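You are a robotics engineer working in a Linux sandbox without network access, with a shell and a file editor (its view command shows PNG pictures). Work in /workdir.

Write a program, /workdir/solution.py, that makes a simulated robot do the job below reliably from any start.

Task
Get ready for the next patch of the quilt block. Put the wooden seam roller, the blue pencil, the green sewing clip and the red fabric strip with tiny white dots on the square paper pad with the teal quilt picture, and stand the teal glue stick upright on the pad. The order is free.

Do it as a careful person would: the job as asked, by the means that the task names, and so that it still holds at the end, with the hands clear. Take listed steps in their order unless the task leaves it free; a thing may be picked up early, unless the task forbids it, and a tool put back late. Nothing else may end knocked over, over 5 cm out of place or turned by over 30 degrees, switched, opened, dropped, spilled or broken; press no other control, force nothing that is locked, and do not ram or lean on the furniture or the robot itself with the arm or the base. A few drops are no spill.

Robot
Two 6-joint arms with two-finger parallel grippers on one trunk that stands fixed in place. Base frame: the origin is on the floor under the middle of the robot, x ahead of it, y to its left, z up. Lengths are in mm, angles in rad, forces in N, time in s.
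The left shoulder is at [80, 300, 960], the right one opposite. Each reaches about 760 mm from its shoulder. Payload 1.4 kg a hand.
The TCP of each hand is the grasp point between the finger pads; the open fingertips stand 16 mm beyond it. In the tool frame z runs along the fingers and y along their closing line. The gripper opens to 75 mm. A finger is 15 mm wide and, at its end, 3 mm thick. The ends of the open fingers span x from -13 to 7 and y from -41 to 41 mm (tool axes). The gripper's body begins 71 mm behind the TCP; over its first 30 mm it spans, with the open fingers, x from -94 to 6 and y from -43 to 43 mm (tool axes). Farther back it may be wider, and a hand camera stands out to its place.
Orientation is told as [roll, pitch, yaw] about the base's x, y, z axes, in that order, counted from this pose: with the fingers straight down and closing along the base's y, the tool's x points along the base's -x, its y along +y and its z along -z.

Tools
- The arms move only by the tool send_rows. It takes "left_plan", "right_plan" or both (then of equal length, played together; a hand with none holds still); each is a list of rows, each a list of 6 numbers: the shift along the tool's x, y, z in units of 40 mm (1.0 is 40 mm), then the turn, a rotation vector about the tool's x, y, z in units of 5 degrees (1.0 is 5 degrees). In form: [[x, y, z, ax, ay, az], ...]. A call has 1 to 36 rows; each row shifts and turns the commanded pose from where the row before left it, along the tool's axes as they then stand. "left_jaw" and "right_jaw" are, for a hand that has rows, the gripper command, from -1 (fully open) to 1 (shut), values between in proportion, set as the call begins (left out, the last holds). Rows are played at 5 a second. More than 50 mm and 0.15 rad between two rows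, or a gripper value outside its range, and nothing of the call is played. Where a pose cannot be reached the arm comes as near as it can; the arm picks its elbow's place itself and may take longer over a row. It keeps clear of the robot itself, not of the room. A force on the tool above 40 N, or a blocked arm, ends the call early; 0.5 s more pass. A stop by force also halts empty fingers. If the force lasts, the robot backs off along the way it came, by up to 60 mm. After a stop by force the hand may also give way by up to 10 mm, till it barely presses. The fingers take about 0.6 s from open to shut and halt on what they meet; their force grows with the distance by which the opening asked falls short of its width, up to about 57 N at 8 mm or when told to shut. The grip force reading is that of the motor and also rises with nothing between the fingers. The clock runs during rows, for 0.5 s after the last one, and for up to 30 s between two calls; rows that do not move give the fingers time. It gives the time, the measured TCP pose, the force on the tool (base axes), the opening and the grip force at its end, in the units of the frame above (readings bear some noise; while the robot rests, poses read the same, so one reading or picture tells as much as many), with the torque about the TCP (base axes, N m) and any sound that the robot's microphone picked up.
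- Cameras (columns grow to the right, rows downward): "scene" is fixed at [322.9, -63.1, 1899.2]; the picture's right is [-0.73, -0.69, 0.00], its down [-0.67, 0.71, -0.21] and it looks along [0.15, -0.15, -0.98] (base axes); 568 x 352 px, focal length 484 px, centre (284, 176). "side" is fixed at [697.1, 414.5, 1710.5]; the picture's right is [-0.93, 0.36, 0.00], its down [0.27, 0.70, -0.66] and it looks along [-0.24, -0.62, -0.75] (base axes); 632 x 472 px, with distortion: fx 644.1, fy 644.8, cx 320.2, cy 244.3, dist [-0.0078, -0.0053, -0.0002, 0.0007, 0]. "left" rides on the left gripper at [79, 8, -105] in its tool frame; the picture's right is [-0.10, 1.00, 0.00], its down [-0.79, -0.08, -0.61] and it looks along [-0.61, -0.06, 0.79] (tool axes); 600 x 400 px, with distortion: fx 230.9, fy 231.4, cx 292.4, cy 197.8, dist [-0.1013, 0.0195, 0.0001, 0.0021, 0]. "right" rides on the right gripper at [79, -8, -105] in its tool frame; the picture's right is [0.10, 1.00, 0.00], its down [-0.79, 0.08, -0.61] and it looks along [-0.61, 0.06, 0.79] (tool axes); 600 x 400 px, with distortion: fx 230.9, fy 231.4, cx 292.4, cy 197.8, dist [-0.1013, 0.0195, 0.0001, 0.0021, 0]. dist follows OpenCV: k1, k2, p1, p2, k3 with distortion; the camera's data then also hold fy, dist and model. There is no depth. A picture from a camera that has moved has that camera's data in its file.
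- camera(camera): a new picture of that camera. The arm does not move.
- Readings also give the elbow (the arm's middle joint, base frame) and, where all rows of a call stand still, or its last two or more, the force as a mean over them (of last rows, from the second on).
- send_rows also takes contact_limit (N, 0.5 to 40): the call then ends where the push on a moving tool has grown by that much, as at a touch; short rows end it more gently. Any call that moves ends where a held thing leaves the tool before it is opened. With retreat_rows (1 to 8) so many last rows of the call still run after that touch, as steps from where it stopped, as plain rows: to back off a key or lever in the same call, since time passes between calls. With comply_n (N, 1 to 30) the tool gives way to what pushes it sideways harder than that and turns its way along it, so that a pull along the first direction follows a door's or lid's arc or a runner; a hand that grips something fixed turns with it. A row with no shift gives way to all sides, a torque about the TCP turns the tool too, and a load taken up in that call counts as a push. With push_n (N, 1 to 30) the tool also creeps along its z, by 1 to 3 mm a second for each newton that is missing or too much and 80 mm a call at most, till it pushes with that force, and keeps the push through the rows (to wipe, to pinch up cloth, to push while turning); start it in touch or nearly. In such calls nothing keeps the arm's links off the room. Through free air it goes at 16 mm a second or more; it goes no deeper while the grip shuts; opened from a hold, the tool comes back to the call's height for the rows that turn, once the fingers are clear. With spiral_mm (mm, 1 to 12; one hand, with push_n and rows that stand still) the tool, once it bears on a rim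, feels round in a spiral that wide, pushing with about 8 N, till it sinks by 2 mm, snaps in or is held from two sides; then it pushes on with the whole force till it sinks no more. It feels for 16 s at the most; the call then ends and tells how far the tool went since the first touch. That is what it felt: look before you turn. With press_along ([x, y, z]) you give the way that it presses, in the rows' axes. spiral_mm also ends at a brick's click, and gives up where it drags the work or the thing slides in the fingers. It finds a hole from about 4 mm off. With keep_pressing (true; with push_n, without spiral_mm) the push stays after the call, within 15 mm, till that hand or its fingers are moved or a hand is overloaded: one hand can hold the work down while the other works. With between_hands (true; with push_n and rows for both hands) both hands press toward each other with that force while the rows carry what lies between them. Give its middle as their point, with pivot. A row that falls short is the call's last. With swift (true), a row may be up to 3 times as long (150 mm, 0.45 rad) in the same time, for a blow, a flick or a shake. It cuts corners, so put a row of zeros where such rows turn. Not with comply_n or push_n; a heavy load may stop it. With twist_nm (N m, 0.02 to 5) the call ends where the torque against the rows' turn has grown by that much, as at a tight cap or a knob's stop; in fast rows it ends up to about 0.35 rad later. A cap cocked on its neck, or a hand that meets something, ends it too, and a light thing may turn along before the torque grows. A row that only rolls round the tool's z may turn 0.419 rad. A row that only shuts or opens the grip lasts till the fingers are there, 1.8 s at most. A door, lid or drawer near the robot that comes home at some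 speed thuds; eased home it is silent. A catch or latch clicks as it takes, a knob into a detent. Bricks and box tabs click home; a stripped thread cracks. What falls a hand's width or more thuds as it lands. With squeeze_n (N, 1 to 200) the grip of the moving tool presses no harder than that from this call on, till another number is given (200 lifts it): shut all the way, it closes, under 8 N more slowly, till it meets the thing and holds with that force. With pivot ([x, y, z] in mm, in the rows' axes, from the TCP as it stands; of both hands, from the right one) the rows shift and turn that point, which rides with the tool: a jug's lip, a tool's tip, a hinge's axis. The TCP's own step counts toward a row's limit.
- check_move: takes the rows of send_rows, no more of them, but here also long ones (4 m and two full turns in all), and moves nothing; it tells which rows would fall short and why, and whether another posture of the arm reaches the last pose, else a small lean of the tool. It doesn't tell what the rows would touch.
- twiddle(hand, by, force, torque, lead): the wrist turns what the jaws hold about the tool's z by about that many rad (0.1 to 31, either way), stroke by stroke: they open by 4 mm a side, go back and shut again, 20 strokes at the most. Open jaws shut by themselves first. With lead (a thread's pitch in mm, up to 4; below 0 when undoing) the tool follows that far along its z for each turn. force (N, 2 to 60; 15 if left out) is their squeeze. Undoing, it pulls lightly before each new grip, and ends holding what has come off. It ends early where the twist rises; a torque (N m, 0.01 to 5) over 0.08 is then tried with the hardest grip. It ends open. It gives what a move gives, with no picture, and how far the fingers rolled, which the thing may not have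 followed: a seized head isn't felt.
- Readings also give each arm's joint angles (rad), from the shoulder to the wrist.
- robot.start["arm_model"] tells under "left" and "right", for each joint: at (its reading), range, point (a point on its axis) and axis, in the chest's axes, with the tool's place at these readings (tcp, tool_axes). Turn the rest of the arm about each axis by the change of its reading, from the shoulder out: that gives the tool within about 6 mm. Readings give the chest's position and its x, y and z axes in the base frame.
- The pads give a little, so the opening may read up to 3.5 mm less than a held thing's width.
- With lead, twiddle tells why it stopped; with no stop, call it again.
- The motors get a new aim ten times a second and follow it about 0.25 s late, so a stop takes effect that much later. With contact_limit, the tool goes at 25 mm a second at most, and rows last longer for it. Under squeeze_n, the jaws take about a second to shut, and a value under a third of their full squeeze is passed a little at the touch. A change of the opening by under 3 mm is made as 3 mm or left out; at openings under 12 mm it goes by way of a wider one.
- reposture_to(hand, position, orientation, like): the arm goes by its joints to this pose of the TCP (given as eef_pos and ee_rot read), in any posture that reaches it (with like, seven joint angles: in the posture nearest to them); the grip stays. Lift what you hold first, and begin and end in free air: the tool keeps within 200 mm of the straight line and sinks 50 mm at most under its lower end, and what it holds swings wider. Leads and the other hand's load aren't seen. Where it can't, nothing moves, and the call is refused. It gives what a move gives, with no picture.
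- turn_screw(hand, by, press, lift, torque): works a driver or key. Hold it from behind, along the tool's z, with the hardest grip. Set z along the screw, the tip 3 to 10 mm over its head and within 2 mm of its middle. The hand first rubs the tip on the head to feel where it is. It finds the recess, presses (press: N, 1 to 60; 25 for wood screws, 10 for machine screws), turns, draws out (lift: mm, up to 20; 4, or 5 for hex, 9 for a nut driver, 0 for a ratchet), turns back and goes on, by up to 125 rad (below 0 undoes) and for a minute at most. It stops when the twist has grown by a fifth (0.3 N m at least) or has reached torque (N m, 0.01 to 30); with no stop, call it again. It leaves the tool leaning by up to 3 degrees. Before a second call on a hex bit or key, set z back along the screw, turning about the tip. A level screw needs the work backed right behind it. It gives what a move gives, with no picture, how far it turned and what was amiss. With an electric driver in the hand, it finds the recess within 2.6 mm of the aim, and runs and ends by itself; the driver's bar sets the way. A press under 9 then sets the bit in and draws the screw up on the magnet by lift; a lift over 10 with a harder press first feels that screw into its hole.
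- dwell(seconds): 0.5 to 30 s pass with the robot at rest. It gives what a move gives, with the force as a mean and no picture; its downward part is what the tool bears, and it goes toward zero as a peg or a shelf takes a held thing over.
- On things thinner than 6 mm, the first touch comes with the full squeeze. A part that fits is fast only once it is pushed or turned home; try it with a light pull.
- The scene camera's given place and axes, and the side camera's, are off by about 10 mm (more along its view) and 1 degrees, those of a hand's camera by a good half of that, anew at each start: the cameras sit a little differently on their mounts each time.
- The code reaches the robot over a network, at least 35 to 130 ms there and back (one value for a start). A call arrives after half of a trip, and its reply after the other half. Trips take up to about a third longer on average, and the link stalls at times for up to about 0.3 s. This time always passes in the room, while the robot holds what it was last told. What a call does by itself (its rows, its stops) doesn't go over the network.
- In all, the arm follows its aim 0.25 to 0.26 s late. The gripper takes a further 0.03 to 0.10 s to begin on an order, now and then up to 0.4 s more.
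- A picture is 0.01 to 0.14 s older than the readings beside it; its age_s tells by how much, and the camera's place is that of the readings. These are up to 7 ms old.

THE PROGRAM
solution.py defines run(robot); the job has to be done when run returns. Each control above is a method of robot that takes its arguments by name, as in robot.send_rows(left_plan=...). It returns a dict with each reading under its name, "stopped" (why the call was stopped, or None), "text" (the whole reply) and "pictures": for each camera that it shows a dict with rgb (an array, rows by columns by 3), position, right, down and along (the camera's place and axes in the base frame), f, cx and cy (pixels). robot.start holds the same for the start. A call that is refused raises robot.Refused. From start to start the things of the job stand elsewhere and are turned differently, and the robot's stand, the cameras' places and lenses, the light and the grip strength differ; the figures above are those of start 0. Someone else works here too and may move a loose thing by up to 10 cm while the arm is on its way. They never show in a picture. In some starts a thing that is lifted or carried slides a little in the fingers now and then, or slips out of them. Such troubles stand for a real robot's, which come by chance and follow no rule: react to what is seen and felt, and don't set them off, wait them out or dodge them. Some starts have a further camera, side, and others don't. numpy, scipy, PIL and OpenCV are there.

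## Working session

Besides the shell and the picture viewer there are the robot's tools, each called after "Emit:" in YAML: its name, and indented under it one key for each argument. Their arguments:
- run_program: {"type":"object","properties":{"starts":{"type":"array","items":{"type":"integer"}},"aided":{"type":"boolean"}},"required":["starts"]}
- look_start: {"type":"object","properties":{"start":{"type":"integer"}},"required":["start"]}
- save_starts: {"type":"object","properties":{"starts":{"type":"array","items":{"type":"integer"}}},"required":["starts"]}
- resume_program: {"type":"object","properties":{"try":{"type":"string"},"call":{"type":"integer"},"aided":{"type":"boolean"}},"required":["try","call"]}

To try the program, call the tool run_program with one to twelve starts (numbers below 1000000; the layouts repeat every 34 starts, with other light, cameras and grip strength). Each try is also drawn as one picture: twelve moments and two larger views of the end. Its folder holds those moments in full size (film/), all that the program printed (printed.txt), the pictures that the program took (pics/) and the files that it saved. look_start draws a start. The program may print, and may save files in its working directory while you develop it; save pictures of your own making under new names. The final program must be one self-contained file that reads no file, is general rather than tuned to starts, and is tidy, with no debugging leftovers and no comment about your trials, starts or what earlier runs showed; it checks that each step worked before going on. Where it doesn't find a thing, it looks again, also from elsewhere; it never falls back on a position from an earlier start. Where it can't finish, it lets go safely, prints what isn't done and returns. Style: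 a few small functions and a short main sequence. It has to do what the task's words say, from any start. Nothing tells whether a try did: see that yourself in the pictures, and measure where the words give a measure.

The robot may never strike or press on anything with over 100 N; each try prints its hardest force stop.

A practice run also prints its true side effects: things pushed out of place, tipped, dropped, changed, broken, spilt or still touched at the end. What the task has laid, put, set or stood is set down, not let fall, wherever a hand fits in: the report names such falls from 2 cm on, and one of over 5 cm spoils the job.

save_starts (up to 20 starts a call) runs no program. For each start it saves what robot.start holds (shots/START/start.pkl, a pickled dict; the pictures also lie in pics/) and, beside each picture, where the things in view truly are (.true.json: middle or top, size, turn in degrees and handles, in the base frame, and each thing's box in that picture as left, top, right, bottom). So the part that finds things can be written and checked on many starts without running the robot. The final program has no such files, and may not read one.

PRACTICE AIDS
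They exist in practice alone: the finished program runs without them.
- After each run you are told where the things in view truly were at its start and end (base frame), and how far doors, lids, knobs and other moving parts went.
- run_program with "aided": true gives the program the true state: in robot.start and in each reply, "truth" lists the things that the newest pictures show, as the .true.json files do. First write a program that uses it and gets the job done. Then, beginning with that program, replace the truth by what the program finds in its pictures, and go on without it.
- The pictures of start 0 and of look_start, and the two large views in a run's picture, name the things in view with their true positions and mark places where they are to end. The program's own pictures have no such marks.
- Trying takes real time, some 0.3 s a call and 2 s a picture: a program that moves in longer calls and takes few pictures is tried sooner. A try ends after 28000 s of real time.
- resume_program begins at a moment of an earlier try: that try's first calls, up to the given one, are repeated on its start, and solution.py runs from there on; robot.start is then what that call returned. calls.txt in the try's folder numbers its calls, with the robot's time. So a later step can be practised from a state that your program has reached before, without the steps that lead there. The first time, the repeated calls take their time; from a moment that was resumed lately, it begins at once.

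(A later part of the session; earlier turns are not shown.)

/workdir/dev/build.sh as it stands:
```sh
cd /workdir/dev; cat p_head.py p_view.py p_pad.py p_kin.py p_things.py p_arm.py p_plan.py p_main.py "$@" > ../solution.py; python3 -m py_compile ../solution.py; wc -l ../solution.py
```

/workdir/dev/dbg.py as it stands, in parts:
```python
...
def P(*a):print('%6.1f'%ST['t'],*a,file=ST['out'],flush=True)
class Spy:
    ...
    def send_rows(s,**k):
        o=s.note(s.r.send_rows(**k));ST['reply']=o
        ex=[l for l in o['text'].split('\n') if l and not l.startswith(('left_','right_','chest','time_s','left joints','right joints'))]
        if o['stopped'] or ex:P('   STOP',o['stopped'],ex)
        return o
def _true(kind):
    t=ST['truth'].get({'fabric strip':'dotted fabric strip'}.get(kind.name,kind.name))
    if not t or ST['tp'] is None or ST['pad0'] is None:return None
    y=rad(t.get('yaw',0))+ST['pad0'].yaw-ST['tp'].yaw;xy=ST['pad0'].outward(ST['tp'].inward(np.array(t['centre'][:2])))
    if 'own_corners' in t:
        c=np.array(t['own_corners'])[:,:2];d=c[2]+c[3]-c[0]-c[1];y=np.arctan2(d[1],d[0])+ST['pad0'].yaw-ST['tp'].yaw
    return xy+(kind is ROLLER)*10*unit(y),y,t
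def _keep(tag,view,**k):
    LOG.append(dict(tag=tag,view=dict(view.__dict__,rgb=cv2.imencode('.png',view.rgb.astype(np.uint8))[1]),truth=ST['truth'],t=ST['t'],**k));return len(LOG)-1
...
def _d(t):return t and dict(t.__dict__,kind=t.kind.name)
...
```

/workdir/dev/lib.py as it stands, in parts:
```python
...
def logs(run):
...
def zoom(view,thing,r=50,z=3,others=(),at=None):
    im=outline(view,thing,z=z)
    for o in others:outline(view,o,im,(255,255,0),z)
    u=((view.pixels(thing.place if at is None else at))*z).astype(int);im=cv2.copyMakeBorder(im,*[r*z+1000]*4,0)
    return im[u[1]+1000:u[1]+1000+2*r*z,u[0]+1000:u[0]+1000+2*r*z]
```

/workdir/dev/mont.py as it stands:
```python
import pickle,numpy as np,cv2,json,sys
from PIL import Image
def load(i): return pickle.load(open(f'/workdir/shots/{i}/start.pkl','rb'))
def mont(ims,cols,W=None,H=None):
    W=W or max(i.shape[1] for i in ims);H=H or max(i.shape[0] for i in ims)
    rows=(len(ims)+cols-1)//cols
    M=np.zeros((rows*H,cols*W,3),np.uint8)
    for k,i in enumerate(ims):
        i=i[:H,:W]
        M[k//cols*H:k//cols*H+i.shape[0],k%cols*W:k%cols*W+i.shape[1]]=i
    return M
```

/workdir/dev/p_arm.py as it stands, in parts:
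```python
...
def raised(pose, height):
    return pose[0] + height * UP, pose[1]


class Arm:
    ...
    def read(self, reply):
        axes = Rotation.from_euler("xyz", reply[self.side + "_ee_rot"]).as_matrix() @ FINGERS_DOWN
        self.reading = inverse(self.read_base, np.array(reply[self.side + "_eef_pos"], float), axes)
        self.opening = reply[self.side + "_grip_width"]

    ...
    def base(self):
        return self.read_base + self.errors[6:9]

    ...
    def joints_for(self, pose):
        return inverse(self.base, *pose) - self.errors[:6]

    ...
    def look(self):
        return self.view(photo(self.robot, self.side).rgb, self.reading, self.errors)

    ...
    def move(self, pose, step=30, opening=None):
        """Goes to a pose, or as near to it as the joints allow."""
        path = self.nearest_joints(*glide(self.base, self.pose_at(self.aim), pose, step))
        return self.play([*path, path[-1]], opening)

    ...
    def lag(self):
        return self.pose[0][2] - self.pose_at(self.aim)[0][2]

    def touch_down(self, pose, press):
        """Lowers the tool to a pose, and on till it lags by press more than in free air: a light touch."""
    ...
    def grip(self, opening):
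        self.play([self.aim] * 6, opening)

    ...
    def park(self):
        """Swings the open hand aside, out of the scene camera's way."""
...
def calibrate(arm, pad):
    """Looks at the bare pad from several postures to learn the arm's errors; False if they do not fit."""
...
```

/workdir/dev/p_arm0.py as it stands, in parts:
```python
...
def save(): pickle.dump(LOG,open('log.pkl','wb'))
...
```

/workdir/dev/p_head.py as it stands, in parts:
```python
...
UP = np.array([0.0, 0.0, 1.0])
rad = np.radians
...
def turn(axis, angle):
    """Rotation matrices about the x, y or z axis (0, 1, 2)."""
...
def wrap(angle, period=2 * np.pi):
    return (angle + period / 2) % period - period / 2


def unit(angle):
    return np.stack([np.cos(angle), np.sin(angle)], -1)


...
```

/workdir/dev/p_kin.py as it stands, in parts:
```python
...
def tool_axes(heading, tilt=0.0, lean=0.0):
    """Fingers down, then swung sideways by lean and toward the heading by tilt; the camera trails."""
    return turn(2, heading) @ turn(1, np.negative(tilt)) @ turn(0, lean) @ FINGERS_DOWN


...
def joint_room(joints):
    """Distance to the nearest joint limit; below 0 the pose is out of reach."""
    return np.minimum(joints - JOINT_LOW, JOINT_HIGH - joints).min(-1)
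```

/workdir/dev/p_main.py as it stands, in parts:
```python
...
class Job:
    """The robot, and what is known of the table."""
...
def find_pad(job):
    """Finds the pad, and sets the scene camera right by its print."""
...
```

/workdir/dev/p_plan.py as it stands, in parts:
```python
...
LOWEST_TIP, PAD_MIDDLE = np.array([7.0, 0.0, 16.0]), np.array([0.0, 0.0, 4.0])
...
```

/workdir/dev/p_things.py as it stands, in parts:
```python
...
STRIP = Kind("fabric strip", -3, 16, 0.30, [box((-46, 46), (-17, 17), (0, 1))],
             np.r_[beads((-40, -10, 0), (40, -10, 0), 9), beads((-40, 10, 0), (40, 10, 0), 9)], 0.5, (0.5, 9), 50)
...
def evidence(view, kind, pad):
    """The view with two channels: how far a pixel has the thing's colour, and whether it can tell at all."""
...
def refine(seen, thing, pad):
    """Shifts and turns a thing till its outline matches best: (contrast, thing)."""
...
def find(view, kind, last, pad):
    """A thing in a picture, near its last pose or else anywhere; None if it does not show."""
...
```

```bash
cd /workdir/dev && cat > e6.py <<'E'

def _run(robot):
    job=Job(robot);find_pad(job)
    t=find(job.scene,STRIP,None,job.pad);home=t
    arm=job.arms[0 if t.xy[1]>0 else 1];ST['arm']=arm
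    calibrate(arm,job.pad)
    bearing=np.arctan2(*(t.xy-arm.base[:2])[::-1])
    VAR=[('A',22,14,4,28),('B',26,14,8,32),('C',16,14,4,22),('D',22,14,8,34),('E',16,20,8,26),('F',26,20,4,30)]
    k=int(abs(t.xy[0]))%6;VAR=VAR[k:]+VAR[:k]
    for name,op,press,press2,op2 in VAR:
        def pose_for(t):
            hd=bearing+wrap(t.yaw-bearing,np.pi)
            for tilt in range(10,51,5):
                R=tool_axes(hd,rad(tilt));p=np.r_[t.xy,900.5]-R@LOWEST_TIP
                if joint_room(arm.joints_for((p+40*UP,R)))>0.12:break
            return (p,R),tilt
        pose,tilt=pose_for(t)
        arm.move(raised(pose,45),opening=op);v=arm.look();c,seen=refine(evidence(v,STRIP,job.pad),t,job.pad);tr=_true(STRIP)
        _keep('before'+name,v,got=_d(seen),true=tr)
        P('STATE c%.2f'%c,tr and (tr[2]['lies_open'],tr[2]['top_z']))
        t=seen;pose,tilt=pose_for(t)
        arm.touch_down(pose,press);lag=arm.lag()
        arm.grip(0);w=arm.opening
        arm.move(raised(pose,35),step=8);w2=arm.opening
        _keep('lifted'+name,arm.look())
        if arm.opening>0.3:
            dyaw=wrap(home.yaw-t.yaw,np.pi);p2=(np.r_[home.xy,900.5]-turn(2,dyaw)@pose[1]@LOWEST_TIP,turn(2,dyaw)@pose[1])
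            arm.touch_down(p2,press2);t=home;pose=p2
        lag2=arm.lag();arm.grip(op2);arm.move(raised(pose,45),step=10)
        v=arm.look();tr2=_true(STRIP);_keep('after'+name,v)
        P('RES',name,'tilt',tilt,'lag %.0f %.0f'%(lag,lag2),'w',w,w2,'open',tr and tr[2]['lies_open'],'->',tr2 and (tr2[2]['lies_open'],tr2[2]['top_z']))
    job.park()
E
sh build.sh dbg.py e6.py
```

```text
1222 ../solution.py
```

Emit:
run_program:
  starts: [0,1,3,12,14]
  aided: true

```text
start 0: the program ran to its end; ended at 210 s after 118 calls; force stops 0; side effects: none; picture: runs/011_start0/film.png
truly, at the start (base frame, mm): dotted fabric strip middle [589.0, -276.0, 902.0], its own corners [[540.0, -252.0, 900.0], [546.0, -288.0, 900.0], [638.0, -298.0, 900.0], [632.0, -261.0, 900.0]], 100% lying open; foundation paper pad middle [520.0, -120.0, 903.0], turned -90.0 degrees; seam roller middle [481.0, 56.0, 911.0], turned -124.0 degrees; pencil middle [487.0, -352.0, 904.0], turned -109.0 degrees; sewing clip middle [382.0, -239.0, 904.0], turned 166.0 degrees; glue stick middle [660.0, -130.0, 942.0], turned -90.0 degrees; green clip jaw middle [381.0, -239.0, 908.0], turned to -0.0 degrees (shut 0.0, open 36.0); seam roller wheel middle [446.0, 5.0, 915.0], turned to 9.5 degrees (shut 0.0, open 360.0); iron cord middle [669.0, 365.0, 921.0]; glue stick cap middle [660.0, -130.0, 982.0], turned -90.0 degrees; pale dotted fabric strip middle [733.0, -267.0, 903.0], its own corners [[680.0, -233.0, 903.0], [678.0, -270.0, 903.0], [787.0, -298.0, 903.0], [788.0, -261.0, 903.0]], 100% lying open; pale flowered fabric strip middle [735.0, -271.0, 904.0], its own corners [[678.0, -244.0, 904.0], [681.0, -281.0, 903.0], [792.0, -295.0, 903.0], [789.0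, -258.0, 903.0]], 100% lying open; dark striped fabric strip middle [733.0, -351.0, 903.0], its own corners [[666.0, -317.0, 903.0], [665.0, -354.0, 903.0], [800.0, -382.0, 904.0], [801.0, -345.0, 904.0]], 100% lying open; plain fabric strip middle [736.0, -275.0, 905.0], its own corners [[678.0, -251.0, 907.0], [682.0, -286.0, 903.0], [794.0, -298.0, 903.0], [790.0, -261.0, 904.0]], 100% lying open; dark leafy fabric strip middle [734.0, -356.0, 905.0], its own corners [[668.0, -321.0, 904.0], [666.0, -357.0, 903.0], [800.0, -388.0, 903.0], [802.0, -352.0, 905.0]], 100% lying open; seam allowance ruler middle [723.0, -445.0, 904.0], turned -4.0 degrees
truly, at the end (base frame, mm): dotted fabric strip middle [592.0, -287.0, 903.0], its own corners [[544.0, -270.0, 900.0], [554.0, -305.0, 900.0], [639.0, -298.0, 900.0], [624.0, -264.0, 900.0]], 86% lying open; foundation paper pad middle [520.0, -120.0, 903.0], turned -90.0 degrees; seam roller middle [481.0, 56.0, 911.0], turned -124.0 degrees; pencil middle [487.0, -352.0, 904.0], turned -109.0 degrees; sewing clip middle [382.0, -239.0, 904.0], turned 166.0 degrees; glue stick middle [660.0, -130.0, 942.0], turned -90.0 degrees; green clip jaw middle [381.0, -239.0, 908.0], turned to -0.0 degrees (shut 0.0, open 36.0)
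truly, parts that move: green clip jaw turns from 0 (shut) to 36 (open) degrees: -0 at the start, -0 to -0 on the way, -0 at the end; seam roller wheel turns from 0 (shut) to 360 (open) degrees: 9.5 at the start, 9.5 to 9.5 on the way, 9.5 at the end; iron heat dial turns from 0 (shut) to 210 (open) degrees: 0 at the start, 0 to 0 on the way, 0 at the end; bobbin cover slides from 0 (shut) to 45 (open) mm: 0 at the start, 0 to 0 on the way, 0 at the end; thread tension dial turns from -90 (shut) to 90 (open) degrees: -0 at the start, -0 to -0 on the way, -0 at the end
sim 210 s, real 156 s

start 1: the program ran to its end; ended at 214 s after 114 calls; force stops 0; side effects: none; picture: runs/011_start1/film.png
truly, at the start (base frame, mm): dotted fabric strip middle [539.0, 74.0, 902.0], its own corners [[490.0, 98.0, 900.0], [496.0, 62.0, 900.0], [588.0, 52.0, 900.0], [582.0, 89.0, 900.0]], 100% lying open; foundation paper pad middle [434.0, 230.0, 903.0], turned -163.0 degrees; seam roller middle [483.0, 490.0, 911.0], turned -71.0 degrees; pencil middle [406.0, -46.0, 904.0], turned -107.0 degrees; sewing clip middle [519.0, 3.0, 904.0], turned -75.0 degrees; glue stick middle [610.0, 220.0, 942.0], turned -90.0 degrees; seam roller wheel middle [503.0, 432.0, 915.0], turned to 9.5 degrees (shut 0.0, open 360.0); glue stick cap middle [610.0, 220.0, 982.0], turned -90.0 degrees; green clip jaw middle [519.0, 2.0, 908.0], turned to -0.0 degrees (shut 0.0, open 36.0); wound bobbin middle [628.0, -423.0, 912.0], turned -90.0 degrees; spare bobbin middle [628.0, -387.0, 912.0], turned -90.0 degrees
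truly, at the end (base frame, mm): dotted fabric strip middle [538.0, 80.0, 903.0], its own corners [[490.0, 101.0, 900.0], [497.0, 66.0, 900.0], [584.0, 59.0, 902.0], [578.0, 90.0, 909.0]], 94% lying open; foundation paper pad middle [434.0, 230.0, 903.0], turned -163.0 degrees; seam roller middle [483.0, 490.0, 911.0], turned -71.0 degrees; pencil middle [406.0, -46.0, 904.0], turned -107.0 degrees; sewing clip middle [519.0, 3.0, 904.0], turned -75.0 degrees; glue stick middle [610.0, 220.0, 942.0], turned -90.0 degrees; seam roller wheel middle [503.0, 432.0, 915.0], turned to 9.5 degrees (shut 0.0, open 360.0); iron cord middle [619.0, 715.0, 921.0]; wound bobbin middle [628.0, -423.0, 912.0], turned -90.0 degrees
truly, parts that move: seam roller wheel turns from 0 (shut) to 360 (open) degrees: 9.5 at the start, 9.5 to 9.5 on the way, 9.5 at the end; green clip jaw turns from 0 (shut) to 36 (open) degrees: -0 at the start, -0 to -0 on the way, -0 at the end; iron heat dial turns from 0 (shut) to 210 (open) degrees: 0 at the start, 0 to 0 on the way, 0 at the end; bobbin cover slides from 0 (shut) to 45 (open) mm: 0 at the start, 0 to 0 on the way, 0 at the end; thread tension dial turns from -90 (shut) to 90 (open) degrees: -0 at the start, -0 to -0 on the way, -0 at the end; presser foot slides from 0 (shut) to 9 (open) mm: 8.9 at the start, 8.9 to 8.9 on the way, 8.9 at the end
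sim 214 s, real 167 s

start 3: the program ran to its end; ended at 182 s after 94 calls; force stops 0; side effects: none; picture: runs/011_start3/film.png
truly, at the start (base frame, mm): dotted fabric strip middle [539.0, -26.0, 902.0], its own corners [[490.0, -2.0, 900.0], [496.0, -38.0, 900.0], [588.0, -48.0, 900.0], [582.0, -11.0, 900.0]], 100% lying open; foundation paper pad middle [404.0, 202.0, 903.0], turned -136.0 degrees; seam roller middle [458.0, 429.0, 911.0], turned -178.0 degrees; pencil middle [416.0, -177.0, 904.0], turned 158.0 degrees; sewing clip middle [374.0, -86.0, 904.0], turned -48.0 degrees; glue stick middle [610.0, 120.0, 942.0], turned -90.0 degrees; seam roller wheel middle [396.0, 427.0, 915.0], turned to 9.5 degrees (shut 0.0, open 360.0); glue stick cap middle [610.0, 120.0, 982.0], turned -90.0 degrees; spare bobbin middle [628.0, -487.0, 912.0], turned -90.0 degrees; green clip jaw middle [375.0, -87.0, 908.0], turned to -0.0 degrees (shut 0.0, open 36.0); wound bobbin middle [628.0, -523.0, 912.0], turned -90.0 degrees; wound bobbin middle [668.0, -487.0, 912.0], turned -90.0 degrees; spare bobbin middle [668.0, -523.0, 912.0], turned -90.0 degrees
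truly, at the end (base frame, mm): dotted fabric strip middle [568.0, 30.0, 903.0], its own corners [[537.0, 74.0, 900.0], [525.0, 40.0, 900.0], [599.0, -13.0, 903.0], [610.0, 20.0, 903.0]], 100% lying open; foundation paper pad middle [404.0, 202.0, 903.0], turned -136.0 degrees; seam roller middle [458.0, 429.0, 911.0], turned -178.0 degrees; pencil middle [416.0, -177.0, 904.0], turned 158.0 degrees; sewing clip middle [374.0, -86.0, 904.0], turned -48.0 degrees; glue stick middle [610.0, 120.0, 942.0], turned -90.0 degrees; seam roller wheel middle [396.0, 427.0, 915.0], turned to 9.5 degrees (shut 0.0, open 360.0); iron cord middle [619.0, 615.0, 921.0]; wound bobbin middle [628.0, -523.0, 912.0], turned -90.0 degrees; spare bobbin middle [628.0, -487.0, 912.0], turned -90.0 degrees; spare bobbin middle [668.0, -523.0, 912.0], turned -90.0 degrees; wound bobbin middle [668.0, -487.0, 912.0], turned -90.0 degrees
truly, parts that move: seam roller wheel turns from 0 (shut) to 360 (open) degrees: 9.5 at the start, 9.5 to 9.5 on the way, 9.5 at the end; green clip jaw turns from 0 (shut) to 36 (open) degrees: -0 at the start, -0 to -0 on the way, -0 at the end; iron heat dial turns from 0 (shut) to 210 (open) degrees: 0 at the start, 0 to 0 on the way, 0 at the end; bobbin cover slides from 0 (shut) to 45 (open) mm: 0 at the start, 0 to 0 on the way, 0 at the end; sewing machine power switch turns from -14 (shut) to 14 (open) degrees: 14 at the start, 14 to 14 on the way, 14 at the end; stitch length dial turns from -60 (shut) to 60 (open) degrees: -60 at the start, -60 to -60 on the way, -60 at the end; speed slider slides from 0 (shut) to 40 (open) mm: 0 at the start, 0 to 0 on the way, 0 at the end
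sim 182 s, real 107 s

start 12: the program ran to its end; ended at 226 s after 115 calls; force stops 0; side effects: none; picture: runs/011_start12/film.png
truly, at the start (base frame, mm): dotted fabric strip middle [539.0, -226.0, 902.0], its own corners [[490.0, -202.0, 900.0], [496.0, -238.0, 900.0], [588.0, -248.0, 900.0], [582.0, -211.0, 900.0]], 100% lying open; foundation paper pad middle [424.0, -67.0, 903.0], turned 6.0 degrees; seam roller middle [368.0, 108.0, 911.0], turned -140.0 degrees; pencil middle [456.0, -347.0, 904.0], turned 24.0 degrees; sewing clip middle [323.0, -235.0, 904.0], turned 48.0 degrees; glue stick middle [610.0, -80.0, 942.0], turned -90.0 degrees; seam roller wheel middle [320.0, 68.0, 915.0], turned to 9.5 degrees (shut 0.0, open 360.0); green clip jaw middle [324.0, -234.0, 908.0], turned to -0.0 degrees (shut 0.0, open 36.0); iron cord middle [619.0, 415.0, 921.0]
truly, at the end (base frame, mm): dotted fabric strip middle [543.0, -230.0, 904.0], its own corners [[491.0, -234.0, 900.0], [516.0, -259.0, 900.0], [591.0, -233.0, 909.0], [574.0, -201.0, 901.0]], 91% lying open; foundation paper pad middle [424.0, -67.0, 903.0], turned 6.0 degrees; seam roller middle [368.0, 108.0, 911.0], turned -140.0 degrees; pencil middle [456.0, -347.0, 904.0], turned 24.0 degrees; sewing clip middle [323.0, -235.0, 904.0], turned 48.0 degrees; glue stick middle [610.0, -80.0, 942.0], turned -90.0 degrees; green clip jaw middle [324.0, -234.0, 908.0], turned to -0.0 degrees (shut 0.0, open 36.0); spare bobbin middle [628.0, -687.0, 912.0], turned -90.0 degrees; wound bobbin middle [628.0, -723.0, 912.0], turned -90.0 degrees; iron cord middle [619.0, 415.0, 921.0]
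truly, parts that move: seam roller wheel turns from 0 (shut) to 360 (open) degrees: 9.5 at the start, 9.5 to 9.5 on the way, 9.5 at the end; green clip jaw turns from 0 (shut) to 36 (open) degrees: -0 at the start, -0 to -0 on the way, -0 at the end; iron heat dial turns from 0 (shut) to 210 (open) degrees: 0 at the start, 0 to 0 on the way, 0 at the end; bobbin cover slides from 0 (shut) to 45 (open) mm: 0 at the start, 0 to 0 on the way, 0 at the end; thread tension dial turns from -90 (shut) to 90 (open) degrees: -0 at the start, -0 to -0 on the way, -0 at the end; presser foot slides from 0 (shut) to 9 (open) mm: 8.9 at the start, 8.9 to 8.9 on the way, 8.9 at the end
sim 226 s, real 161 s

start 14: the program ran to its end; ended at 206 s after 109 calls; force stops 0; side effects: none; picture: runs/011_start14/film.png
truly, at the start (base frame, mm): dotted fabric strip middle [589.0, 124.0, 902.0], its own corners [[540.0, 148.0, 900.0], [546.0, 112.0, 900.0], [638.0, 102.0, 900.0], [632.0, 139.0, 900.0]], 100% lying open; foundation paper pad middle [515.0, 265.0, 903.0], turned 97.0 degrees; seam roller middle [540.0, 399.0, 911.0], turned 179.0 degrees; pencil middle [570.0, 1.0, 905.0], turned -4.0 degrees; sewing clip middle [410.0, 23.0, 904.0], turned -77.0 degrees; glue stick middle [660.0, 270.0, 942.0], turned -90.0 degrees; seam roller wheel middle [478.0, 399.0, 915.0], turned to 9.5 degrees (shut 0.0, open 360.0); green clip jaw middle [410.0, 22.0, 908.0], turned to -0.0 degrees (shut 0.0, open 36.0); glue stick cap middle [660.0, 270.0, 982.0], turned -90.0 degrees; wound bobbin middle [718.0, -337.0, 912.0], turned -90.0 degrees; bobbin tray middle [720.0, -355.0, 908.0], turned -90.0 degrees
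truly, at the end (base frame, mm): dotted fabric strip middle [585.0, 113.0, 903.0], its own corners [[541.0, 138.0, 900.0], [545.0, 100.0, 900.0], [628.0, 93.0, 901.0], [618.0, 129.0, 900.0]], 88% lying open; foundation paper pad middle [515.0, 265.0, 903.0], turned 97.0 degrees; seam roller middle [540.0, 399.0, 911.0], turned 179.0 degrees; pencil middle [570.0, 1.0, 905.0], turned -4.0 degrees; sewing clip middle [410.0, 23.0, 904.0], turned -77.0 degrees; glue stick middle [660.0, 270.0, 942.0], turned -90.0 degrees; seam roller wheel middle [478.0, 399.0, 915.0], turned to 9.5 degrees (shut 0.0, open 360.0)
truly, parts that move: seam roller wheel turns from 0 (shut) to 360 (open) degrees: 9.5 at the start, 9.5 to 9.5 on the way, 9.5 at the end; green clip jaw turns from 0 (shut) to 36 (open) degrees: -0 at the start, -0 to -0 on the way, -0 at the end; iron heat dial turns from 0 (shut) to 210 (open) degrees: 0 at the start, 0 to 0 on the way, 0 at the end; bobbin cover slides from 0 (shut) to 45 (open) mm: 0 at the start, 0 to 0 on the way, 0 at the end; thread tension dial turns from -90 (shut) to 90 (open) degrees: -0 at the start, -0 to -0 on the way, -0 at the end
sim 206 s, real 158 s
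```

```bash
cd /workdir/runs && for d in 011_start*; do echo $d; grep -E "RES|STATE|cal|STOP" $d/dbg.txt | cut -c8-130; done; cd ../dev;  export OMP_NUM_THREADS=1 OPENBLAS_NUM_THREADS=1 && cat > t20.py <<'E'
from lib import *
import sys
ims=[]
for run in sys.argv[1:]:
    L=[l for l in logs(run) if l['tag'].startswith('after')]
    row=[]
    for l in L:
        im=cv2.resize(l['view'].rgb.astype(np.uint8)[40:300,170:430],(230,230));cv2.putText(im,l['tag'][-1],(5,20),0,.7,(0,0,255),2);row.append(im)
    ims+=row+[np.zeros((230,230,3),np.uint8)]*(6-len(row))
Image.fromarray(mont(ims,6,230,230)).save('z.png')
E
python3 t20.py 011_start0 011_start1 011_start12 011_start14 011_start3
```

```text
011_start0
cal right ssssss share 0.91 tips 0.1 [0.2 0.1 0.5 2.6 1.9 1.2] [ 25.3 -10.8   1.    7.8   7.6   2.9] [ 0.1  0.1 -0.3]
STATE c0.84 (1.0, 905.0)
RES E tilt 25 lag 13 4 w 0.0 0.0 open 1.0 -> (1.0, 905.0)
STATE c0.87 (1.0, 905.0)
RES F tilt 25 lag 23 -0 w 1.4 1.4 open 1.0 -> (0.93, 910.0)
STATE c0.86 (0.93, 910.0)
RES A tilt 25 lag 16 -1 w 1.5 1.5 open 0.93 -> (0.95, 909.0)
STATE c0.85 (0.95, 909.0)
RES B tilt 25 lag 10 12 w 1.5 1.5 open 0.95 -> (0.9, 910.0)
STATE c0.79 (0.9, 910.0)
RES C tilt 25 lag 11 -2 w 1.7 1.7 open 0.9 -> (0.92, 908.0)
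STATE c0.82 (0.92, 908.0)
RES D tilt 25 lag 8 14 w 1.5 1.5 open 0.92 -> (0.86, 909.0)
011_start1
cal left ssssss share 0.93 tips 0.1 [ 0.3  0.3 -0.2  0.4 -0.5  0.7] [-10.1 -19.4   1.4  -1.7   6.9   4. ] [-0.1 -0.1  0.2]
STATE c0.84 (1.0, 905.0)
RES D tilt 30 lag 17 2 w 0.0 0.0 open 1.0 -> (1.0, 905.0)
STATE c0.85 (1.0, 905.0)
RES E tilt 30 lag 25 5 w 1.5 1.5 open 1.0 -> (0.99, 909.0)
STATE c0.88 (0.99, 909.0)
RES F tilt 30 lag 28 2 w 1.4 1.3 open 0.99 -> (0.79, 927.0)
STATE c0.75 (0.79, 927.0)
RES A tilt 35 lag 22 0 w 2.0 1.8 open 0.79 -> (1.0, 910.0)
STATE c0.85 (1.0, 910.0)
RES B tilt 30 lag 18 6 w 1.5 1.5 open 1.0 -> (0.98, 909.0)
STATE c0.80 (0.98, 909.0)
RES C tilt 30 lag 18 3 w 1.5 1.5 open 0.98 -> (0.94, 909.0)
011_start12
cal right ssssss share 0.88 tips 0.2 [-1.3  0.3  0.2  1.9  0.3  5.6] [-15.2  13.6   0.3   0.5  -4.8   2.7] [-0.2 -1.1  0.3]
STATE c0.85 (1.0, 905.0)
RES F tilt 15 lag 15 5 w 0.0 0.0 open 1.0 -> (1.0, 906.0)
STATE c0.86 (1.0, 906.0)
RES A tilt 15 lag 8 5 w 0.0 0.0 open 1.0 -> (0.96, 915.0)
STATE c0.76 (0.96, 915.0)
RES B tilt 20 lag 9 5 w 2.2 2.2 open 0.96 -> (0.88, 917.0)
STATE c0.80 (0.88, 917.0)
RES C tilt 15 lag 11 10 w 1.4 1.4 open 0.88 -> (0.9, 918.0)
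STATE c0.77 (0.9, 918.0)
RES D tilt 15 lag 15 7 w 1.8 1.8 open 0.9 -> (0.93, 915.0)
STATE c0.76 (0.93, 915.0)
RES E tilt 15 lag 16 11 w 1.4 1.4 open 0.93 -> (0.91, 910.0)
011_start14
cal left ssssss share 0.77 tips 0.1 [ 0.1  0.1 -0.1  0.8  0.6  1.9] [ -9.5 -17.    1.4  10.5  -6.1  -1. ] [-0.1 -0.  -0.3]
STATE c0.83 (1.0, 905.0)
RES E tilt 35 lag 29 4 w 0.0 0.0 open 1.0 -> (1.0, 906.0)
STATE c0.85 (1.0, 906.0)
RES F tilt 35 lag 25 1 w 1.4 1.4 open 1.0 -> (0.97, 908.0)
STATE c0.84 (0.97, 908.0)
RES A tilt 35 lag 22 -2 w 1.4 1.4 open 0.97 -> (0.89, 909.0)
STATE c0.81 (0.89, 909.0)
RES B tilt 35 lag 21 3 w 1.6 1.6 open 0.89 -> (0.82, 909.0)
STATE c0.80 (0.82, 909.0)
RES C tilt 35 lag 20 -2 w 1.6 1.6 open 0.82 -> (0.88, 909.0)
STATE c0.80 (0.88, 909.0)
RES D tilt 35 lag 19 7 w 1.6 1.6 open 0.88 -> (0.88, 909.0)
011_start3
cal right ssssss share 0.79 tips 0.2 [ 0.2 -0.1  1.1  3.6 -2.7  1.8] [13.2  5.6 -2.9 -3.4 -4.7 -2.9] [ 0.2 -0.1  0.6]
STATE c0.86 (1.0, 905.0)
RES B tilt 35 lag 10 4 w 0.0 0.0 open 1.0 -> (1.0, 905.0)
STATE c0.89 (1.0, 905.0)
RES C tilt 35 lag 18 4 w 0.0 0.0 open 1.0 -> (1.0, 906.0)
STATE c0.87 (1.0, 906.0)
RES D tilt 40 lag 7 4 w 0.0 0.0 open 1.0 -> (1.0, 905.0)
STATE c0.87 (1.0, 905.0)
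RES E tilt 50 lag 12 6 w 0.0 0.0 open 1.0 -> (1.0, 912.0)
STATE c0.82 (1.0, 912.0)
RES F tilt 50 lag 14 4 w 0.0 0.0 open 1.0 -> (1.0, 909.0)
STATE c0.84 (1.0, 909.0)
RES A tilt 50 lag 20 5 w 0.0 0.0 open 1.0 -> (1.0, 909.0)
```

View /workdir/dev/z.png

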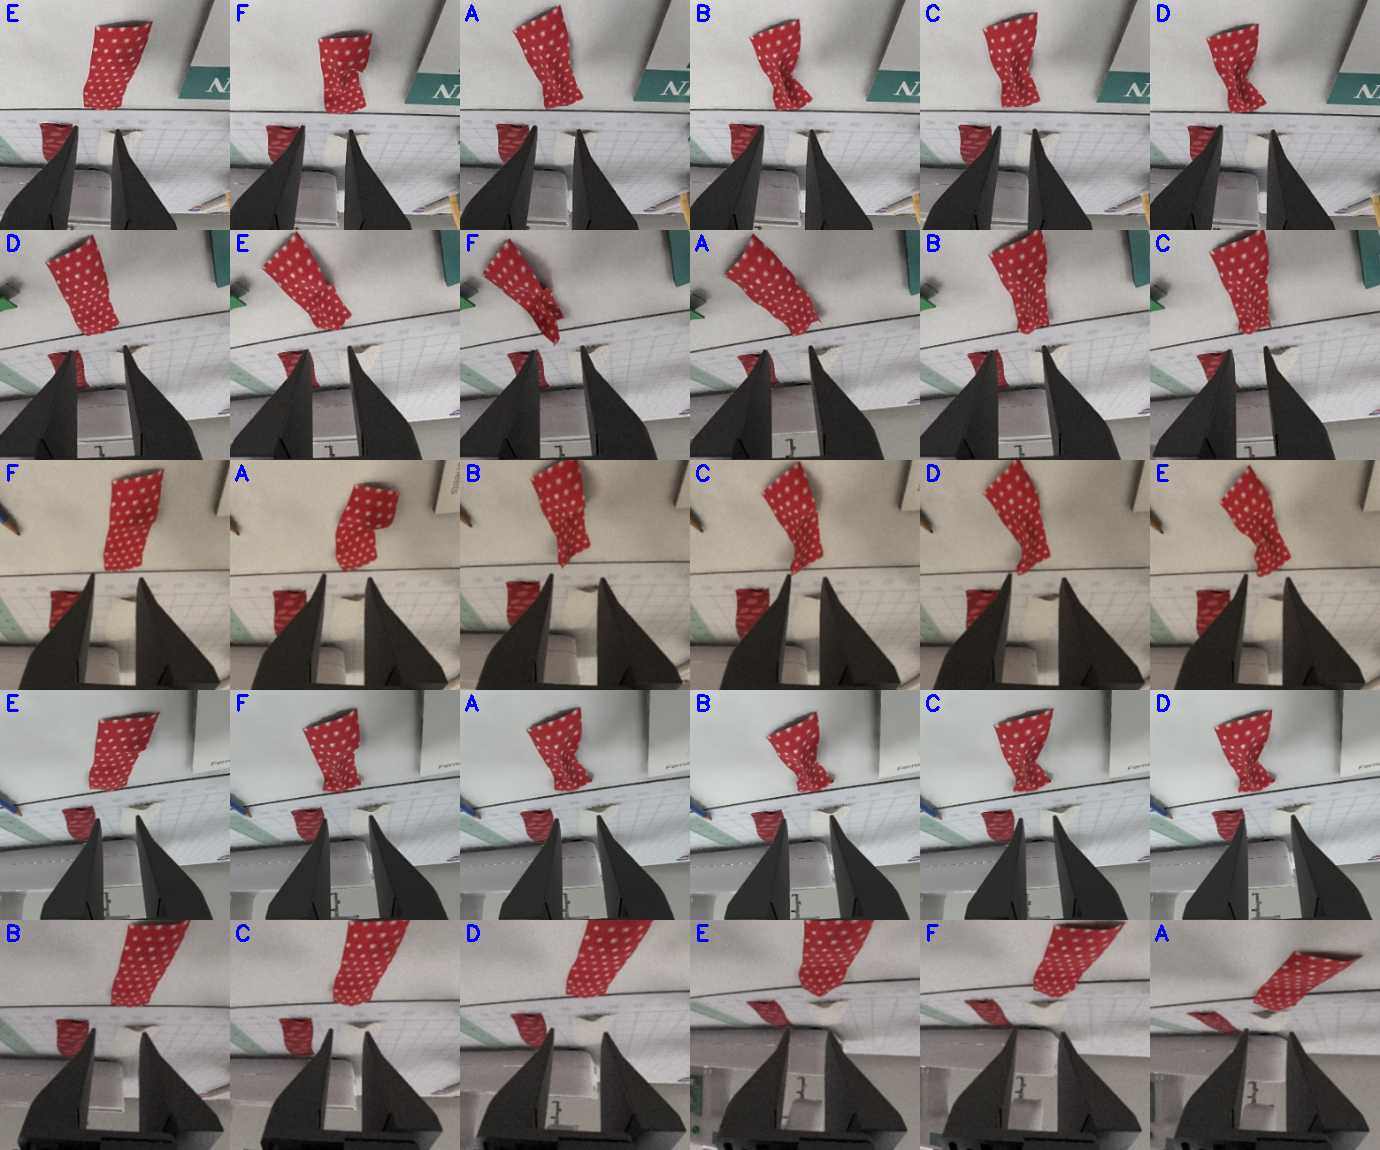

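```bash
cd /workdir/dev;  export OMP_NUM_THREADS=1 OPENBLAS_NUM_THREADS=1 && cat > t21.py <<'E'
from lib import *
import sys
ims=[]
for run in ['010_start3','010_start4','010_start12','010_start13','010_start14','010_start15','010_start17','010_start18']:
    L=[l for l in logs(run) if l.get('kind')=='fabric strip' and l['tag']=='find' and not l['scene']]
    l=L[1];ims.append(zoom(l['view'],None,r=60,z=3,at=l['got'].place))
Image.fromarray(mont(ims,4,360,360)).save('z.png')
E
python3 t21.py
```

```text
(no output)
```

View /workdir/dev/z.png

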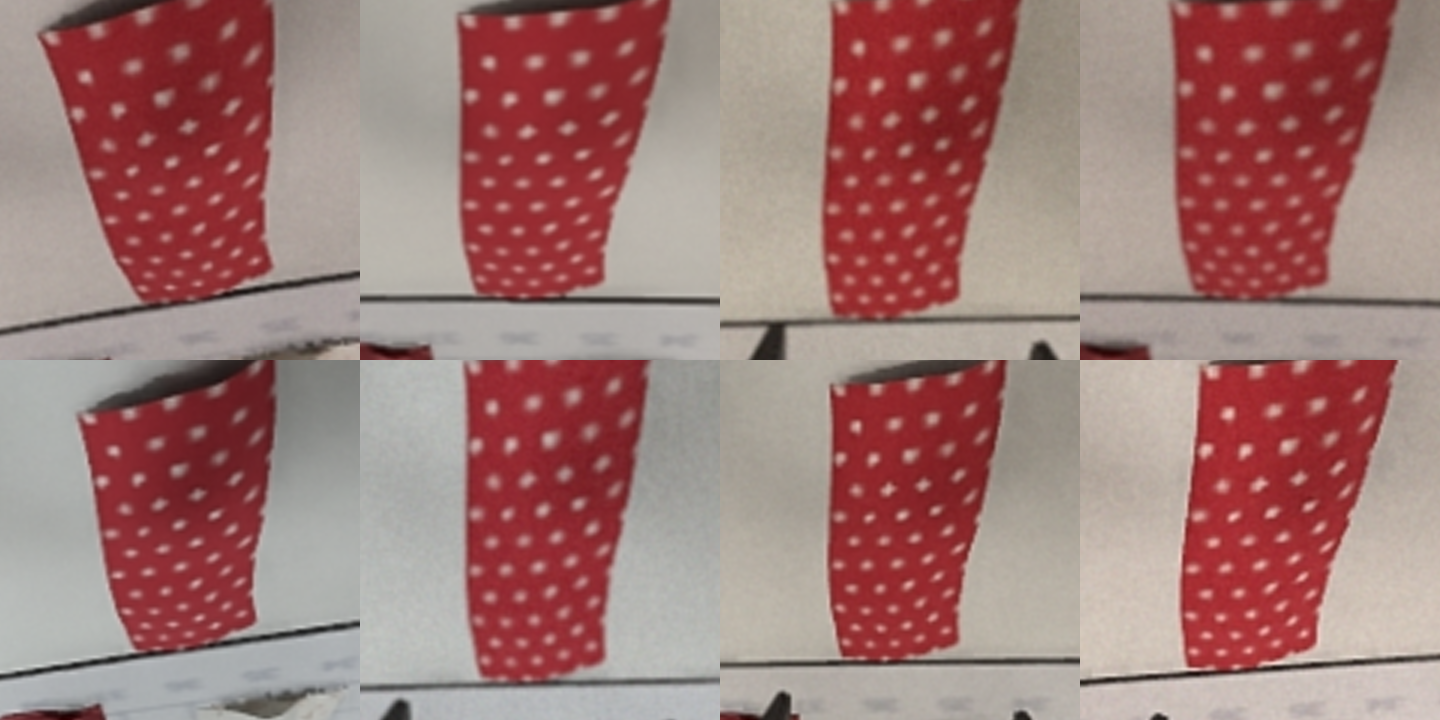

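```bash
cd /workdir/dev && cat > e7.py <<'E'

def _run(robot):
    job=Job(robot);find_pad(job)
    t=find(job.scene,STRIP,None,job.pad);home=t
    arm=job.arms[0 if t.xy[1]>0 else 1];ST['arm']=arm
    calibrate(arm,job.pad)
    bearing=np.arctan2(*(t.xy-arm.base[:2])[::-1])
    VAR=[('P',26,-18,0),('Q',33,0,0),('R',28,0,8)]
    k=int(abs(robot.start['truth'][1]['centre'][0]+robot.start['truth'][2]['centre'][0]))%3
    n=0
    for name,op,off,push in [VAR[k],VAR[(k+1)%3],VAR[(k+2)%3]]:
        def pose_for(t):
            hd=bearing+wrap(t.yaw-bearing,np.pi)
            for tilt in range(10,51,5):
                R=tool_axes(hd,rad(tilt));p=np.r_[t.xy+off*unit(hd),900.5]-R@LOWEST_TIP
                if joint_room(arm.joints_for((p+40*UP,R)))>0.12:break
            return (p,R),tilt
        pose,tilt=pose_for(t)
        arm.move(raised(pose,45),opening=op);v=arm.look();c,seen=refine(evidence(v,STRIP,job.pad),t,job.pad);tr=_true(STRIP)
        _keep('before'+name,v,got=_d(seen),true=tr)
        t=seen;pose,tilt=pose_for(t)
        arm.touch_down(pose,2 if push else 12);lag=arm.lag();_keep('down'+name,arm.look())
        if push:
            kw={'push_n':push,'press_along':(-UP@pose[1]).tolist(),arm.side+'_plan':[[0]*6]*8}
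            arm.read(robot.send_rows(**kw));arm.read(robot.send_rows(**kw,squeeze_n=7,**{arm.side+'_jaw':1}));arm.aim=arm.reading
        else:arm.grip(0)
        w=arm.opening;_keep('shut'+name,arm.look())
        arm.move(raised(pose,35),step=8);w2=arm.opening
        _keep('lifted'+name,arm.look())
        if arm.opening>0.3:arm.touch_down(pose,4)
        arm.grip(28);arm.move(raised(pose,45),step=10)
        v=arm.look();tr2=_true(STRIP);_keep('after'+name,v)
        P('RES',n,name,'tilt',tilt,'lag %.0f'%lag,'w',w,w2,'moved',tr and tr2 and tr2[0]-tr[0],'->',tr2 and (tr2[2]['lies_open'],tr2[2]['top_z']));n+=1
        if w2>0.3:break
E
sh build.sh dbg.py e7.py; python3 - <<'E'
import json,glob
for i in range(20):
    try:
        t=json.load(open(glob.glob(f'/workdir/shots/{i}/pics/*scene.true.json')[0]))['things']
        print(i,int(abs(t[1]['centre'][0]+t[2]['centre'][0]))%3,t[0]['centre'][:2],t[1]['name'][:5],t[2]['name'][:5])
    except Exception as e:print(i,e)
E
```

```text
1224 ../solution.py
0 2 [589.0, -276.0] found seam 
1 2 [539.0, 74.0] found seam 
2 2 [589.0, 124.0] found seam 
3 1 [539.0, -26.0] found seam 
4 0 [539.0, -26.0] found seam 
5 1 [589.0, -276.0] found seam 
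6 1 [539.0, -26.0] found seam 
7 0 [539.0, -26.0] found seam 
8 1 [539.0, -226.0] found seam 
9 2 [539.0, -26.0] found seam 
10 2 [589.0, 24.0] found seam 
11 1 [539.0, -176.0] found seam 
12 0 [539.0, -226.0] found seam 
13 0 [539.0, -26.0] found seam 
14 2 [589.0, 124.0] found seam 
15 2 [539.0, -226.0] found seam 
16 1 [539.0, -176.0] found seam 
17 1 [589.0, -276.0] found seam 
18 1 [589.0, -276.0] found seam 
19 0 [539.0, 74.0] found seam 
```

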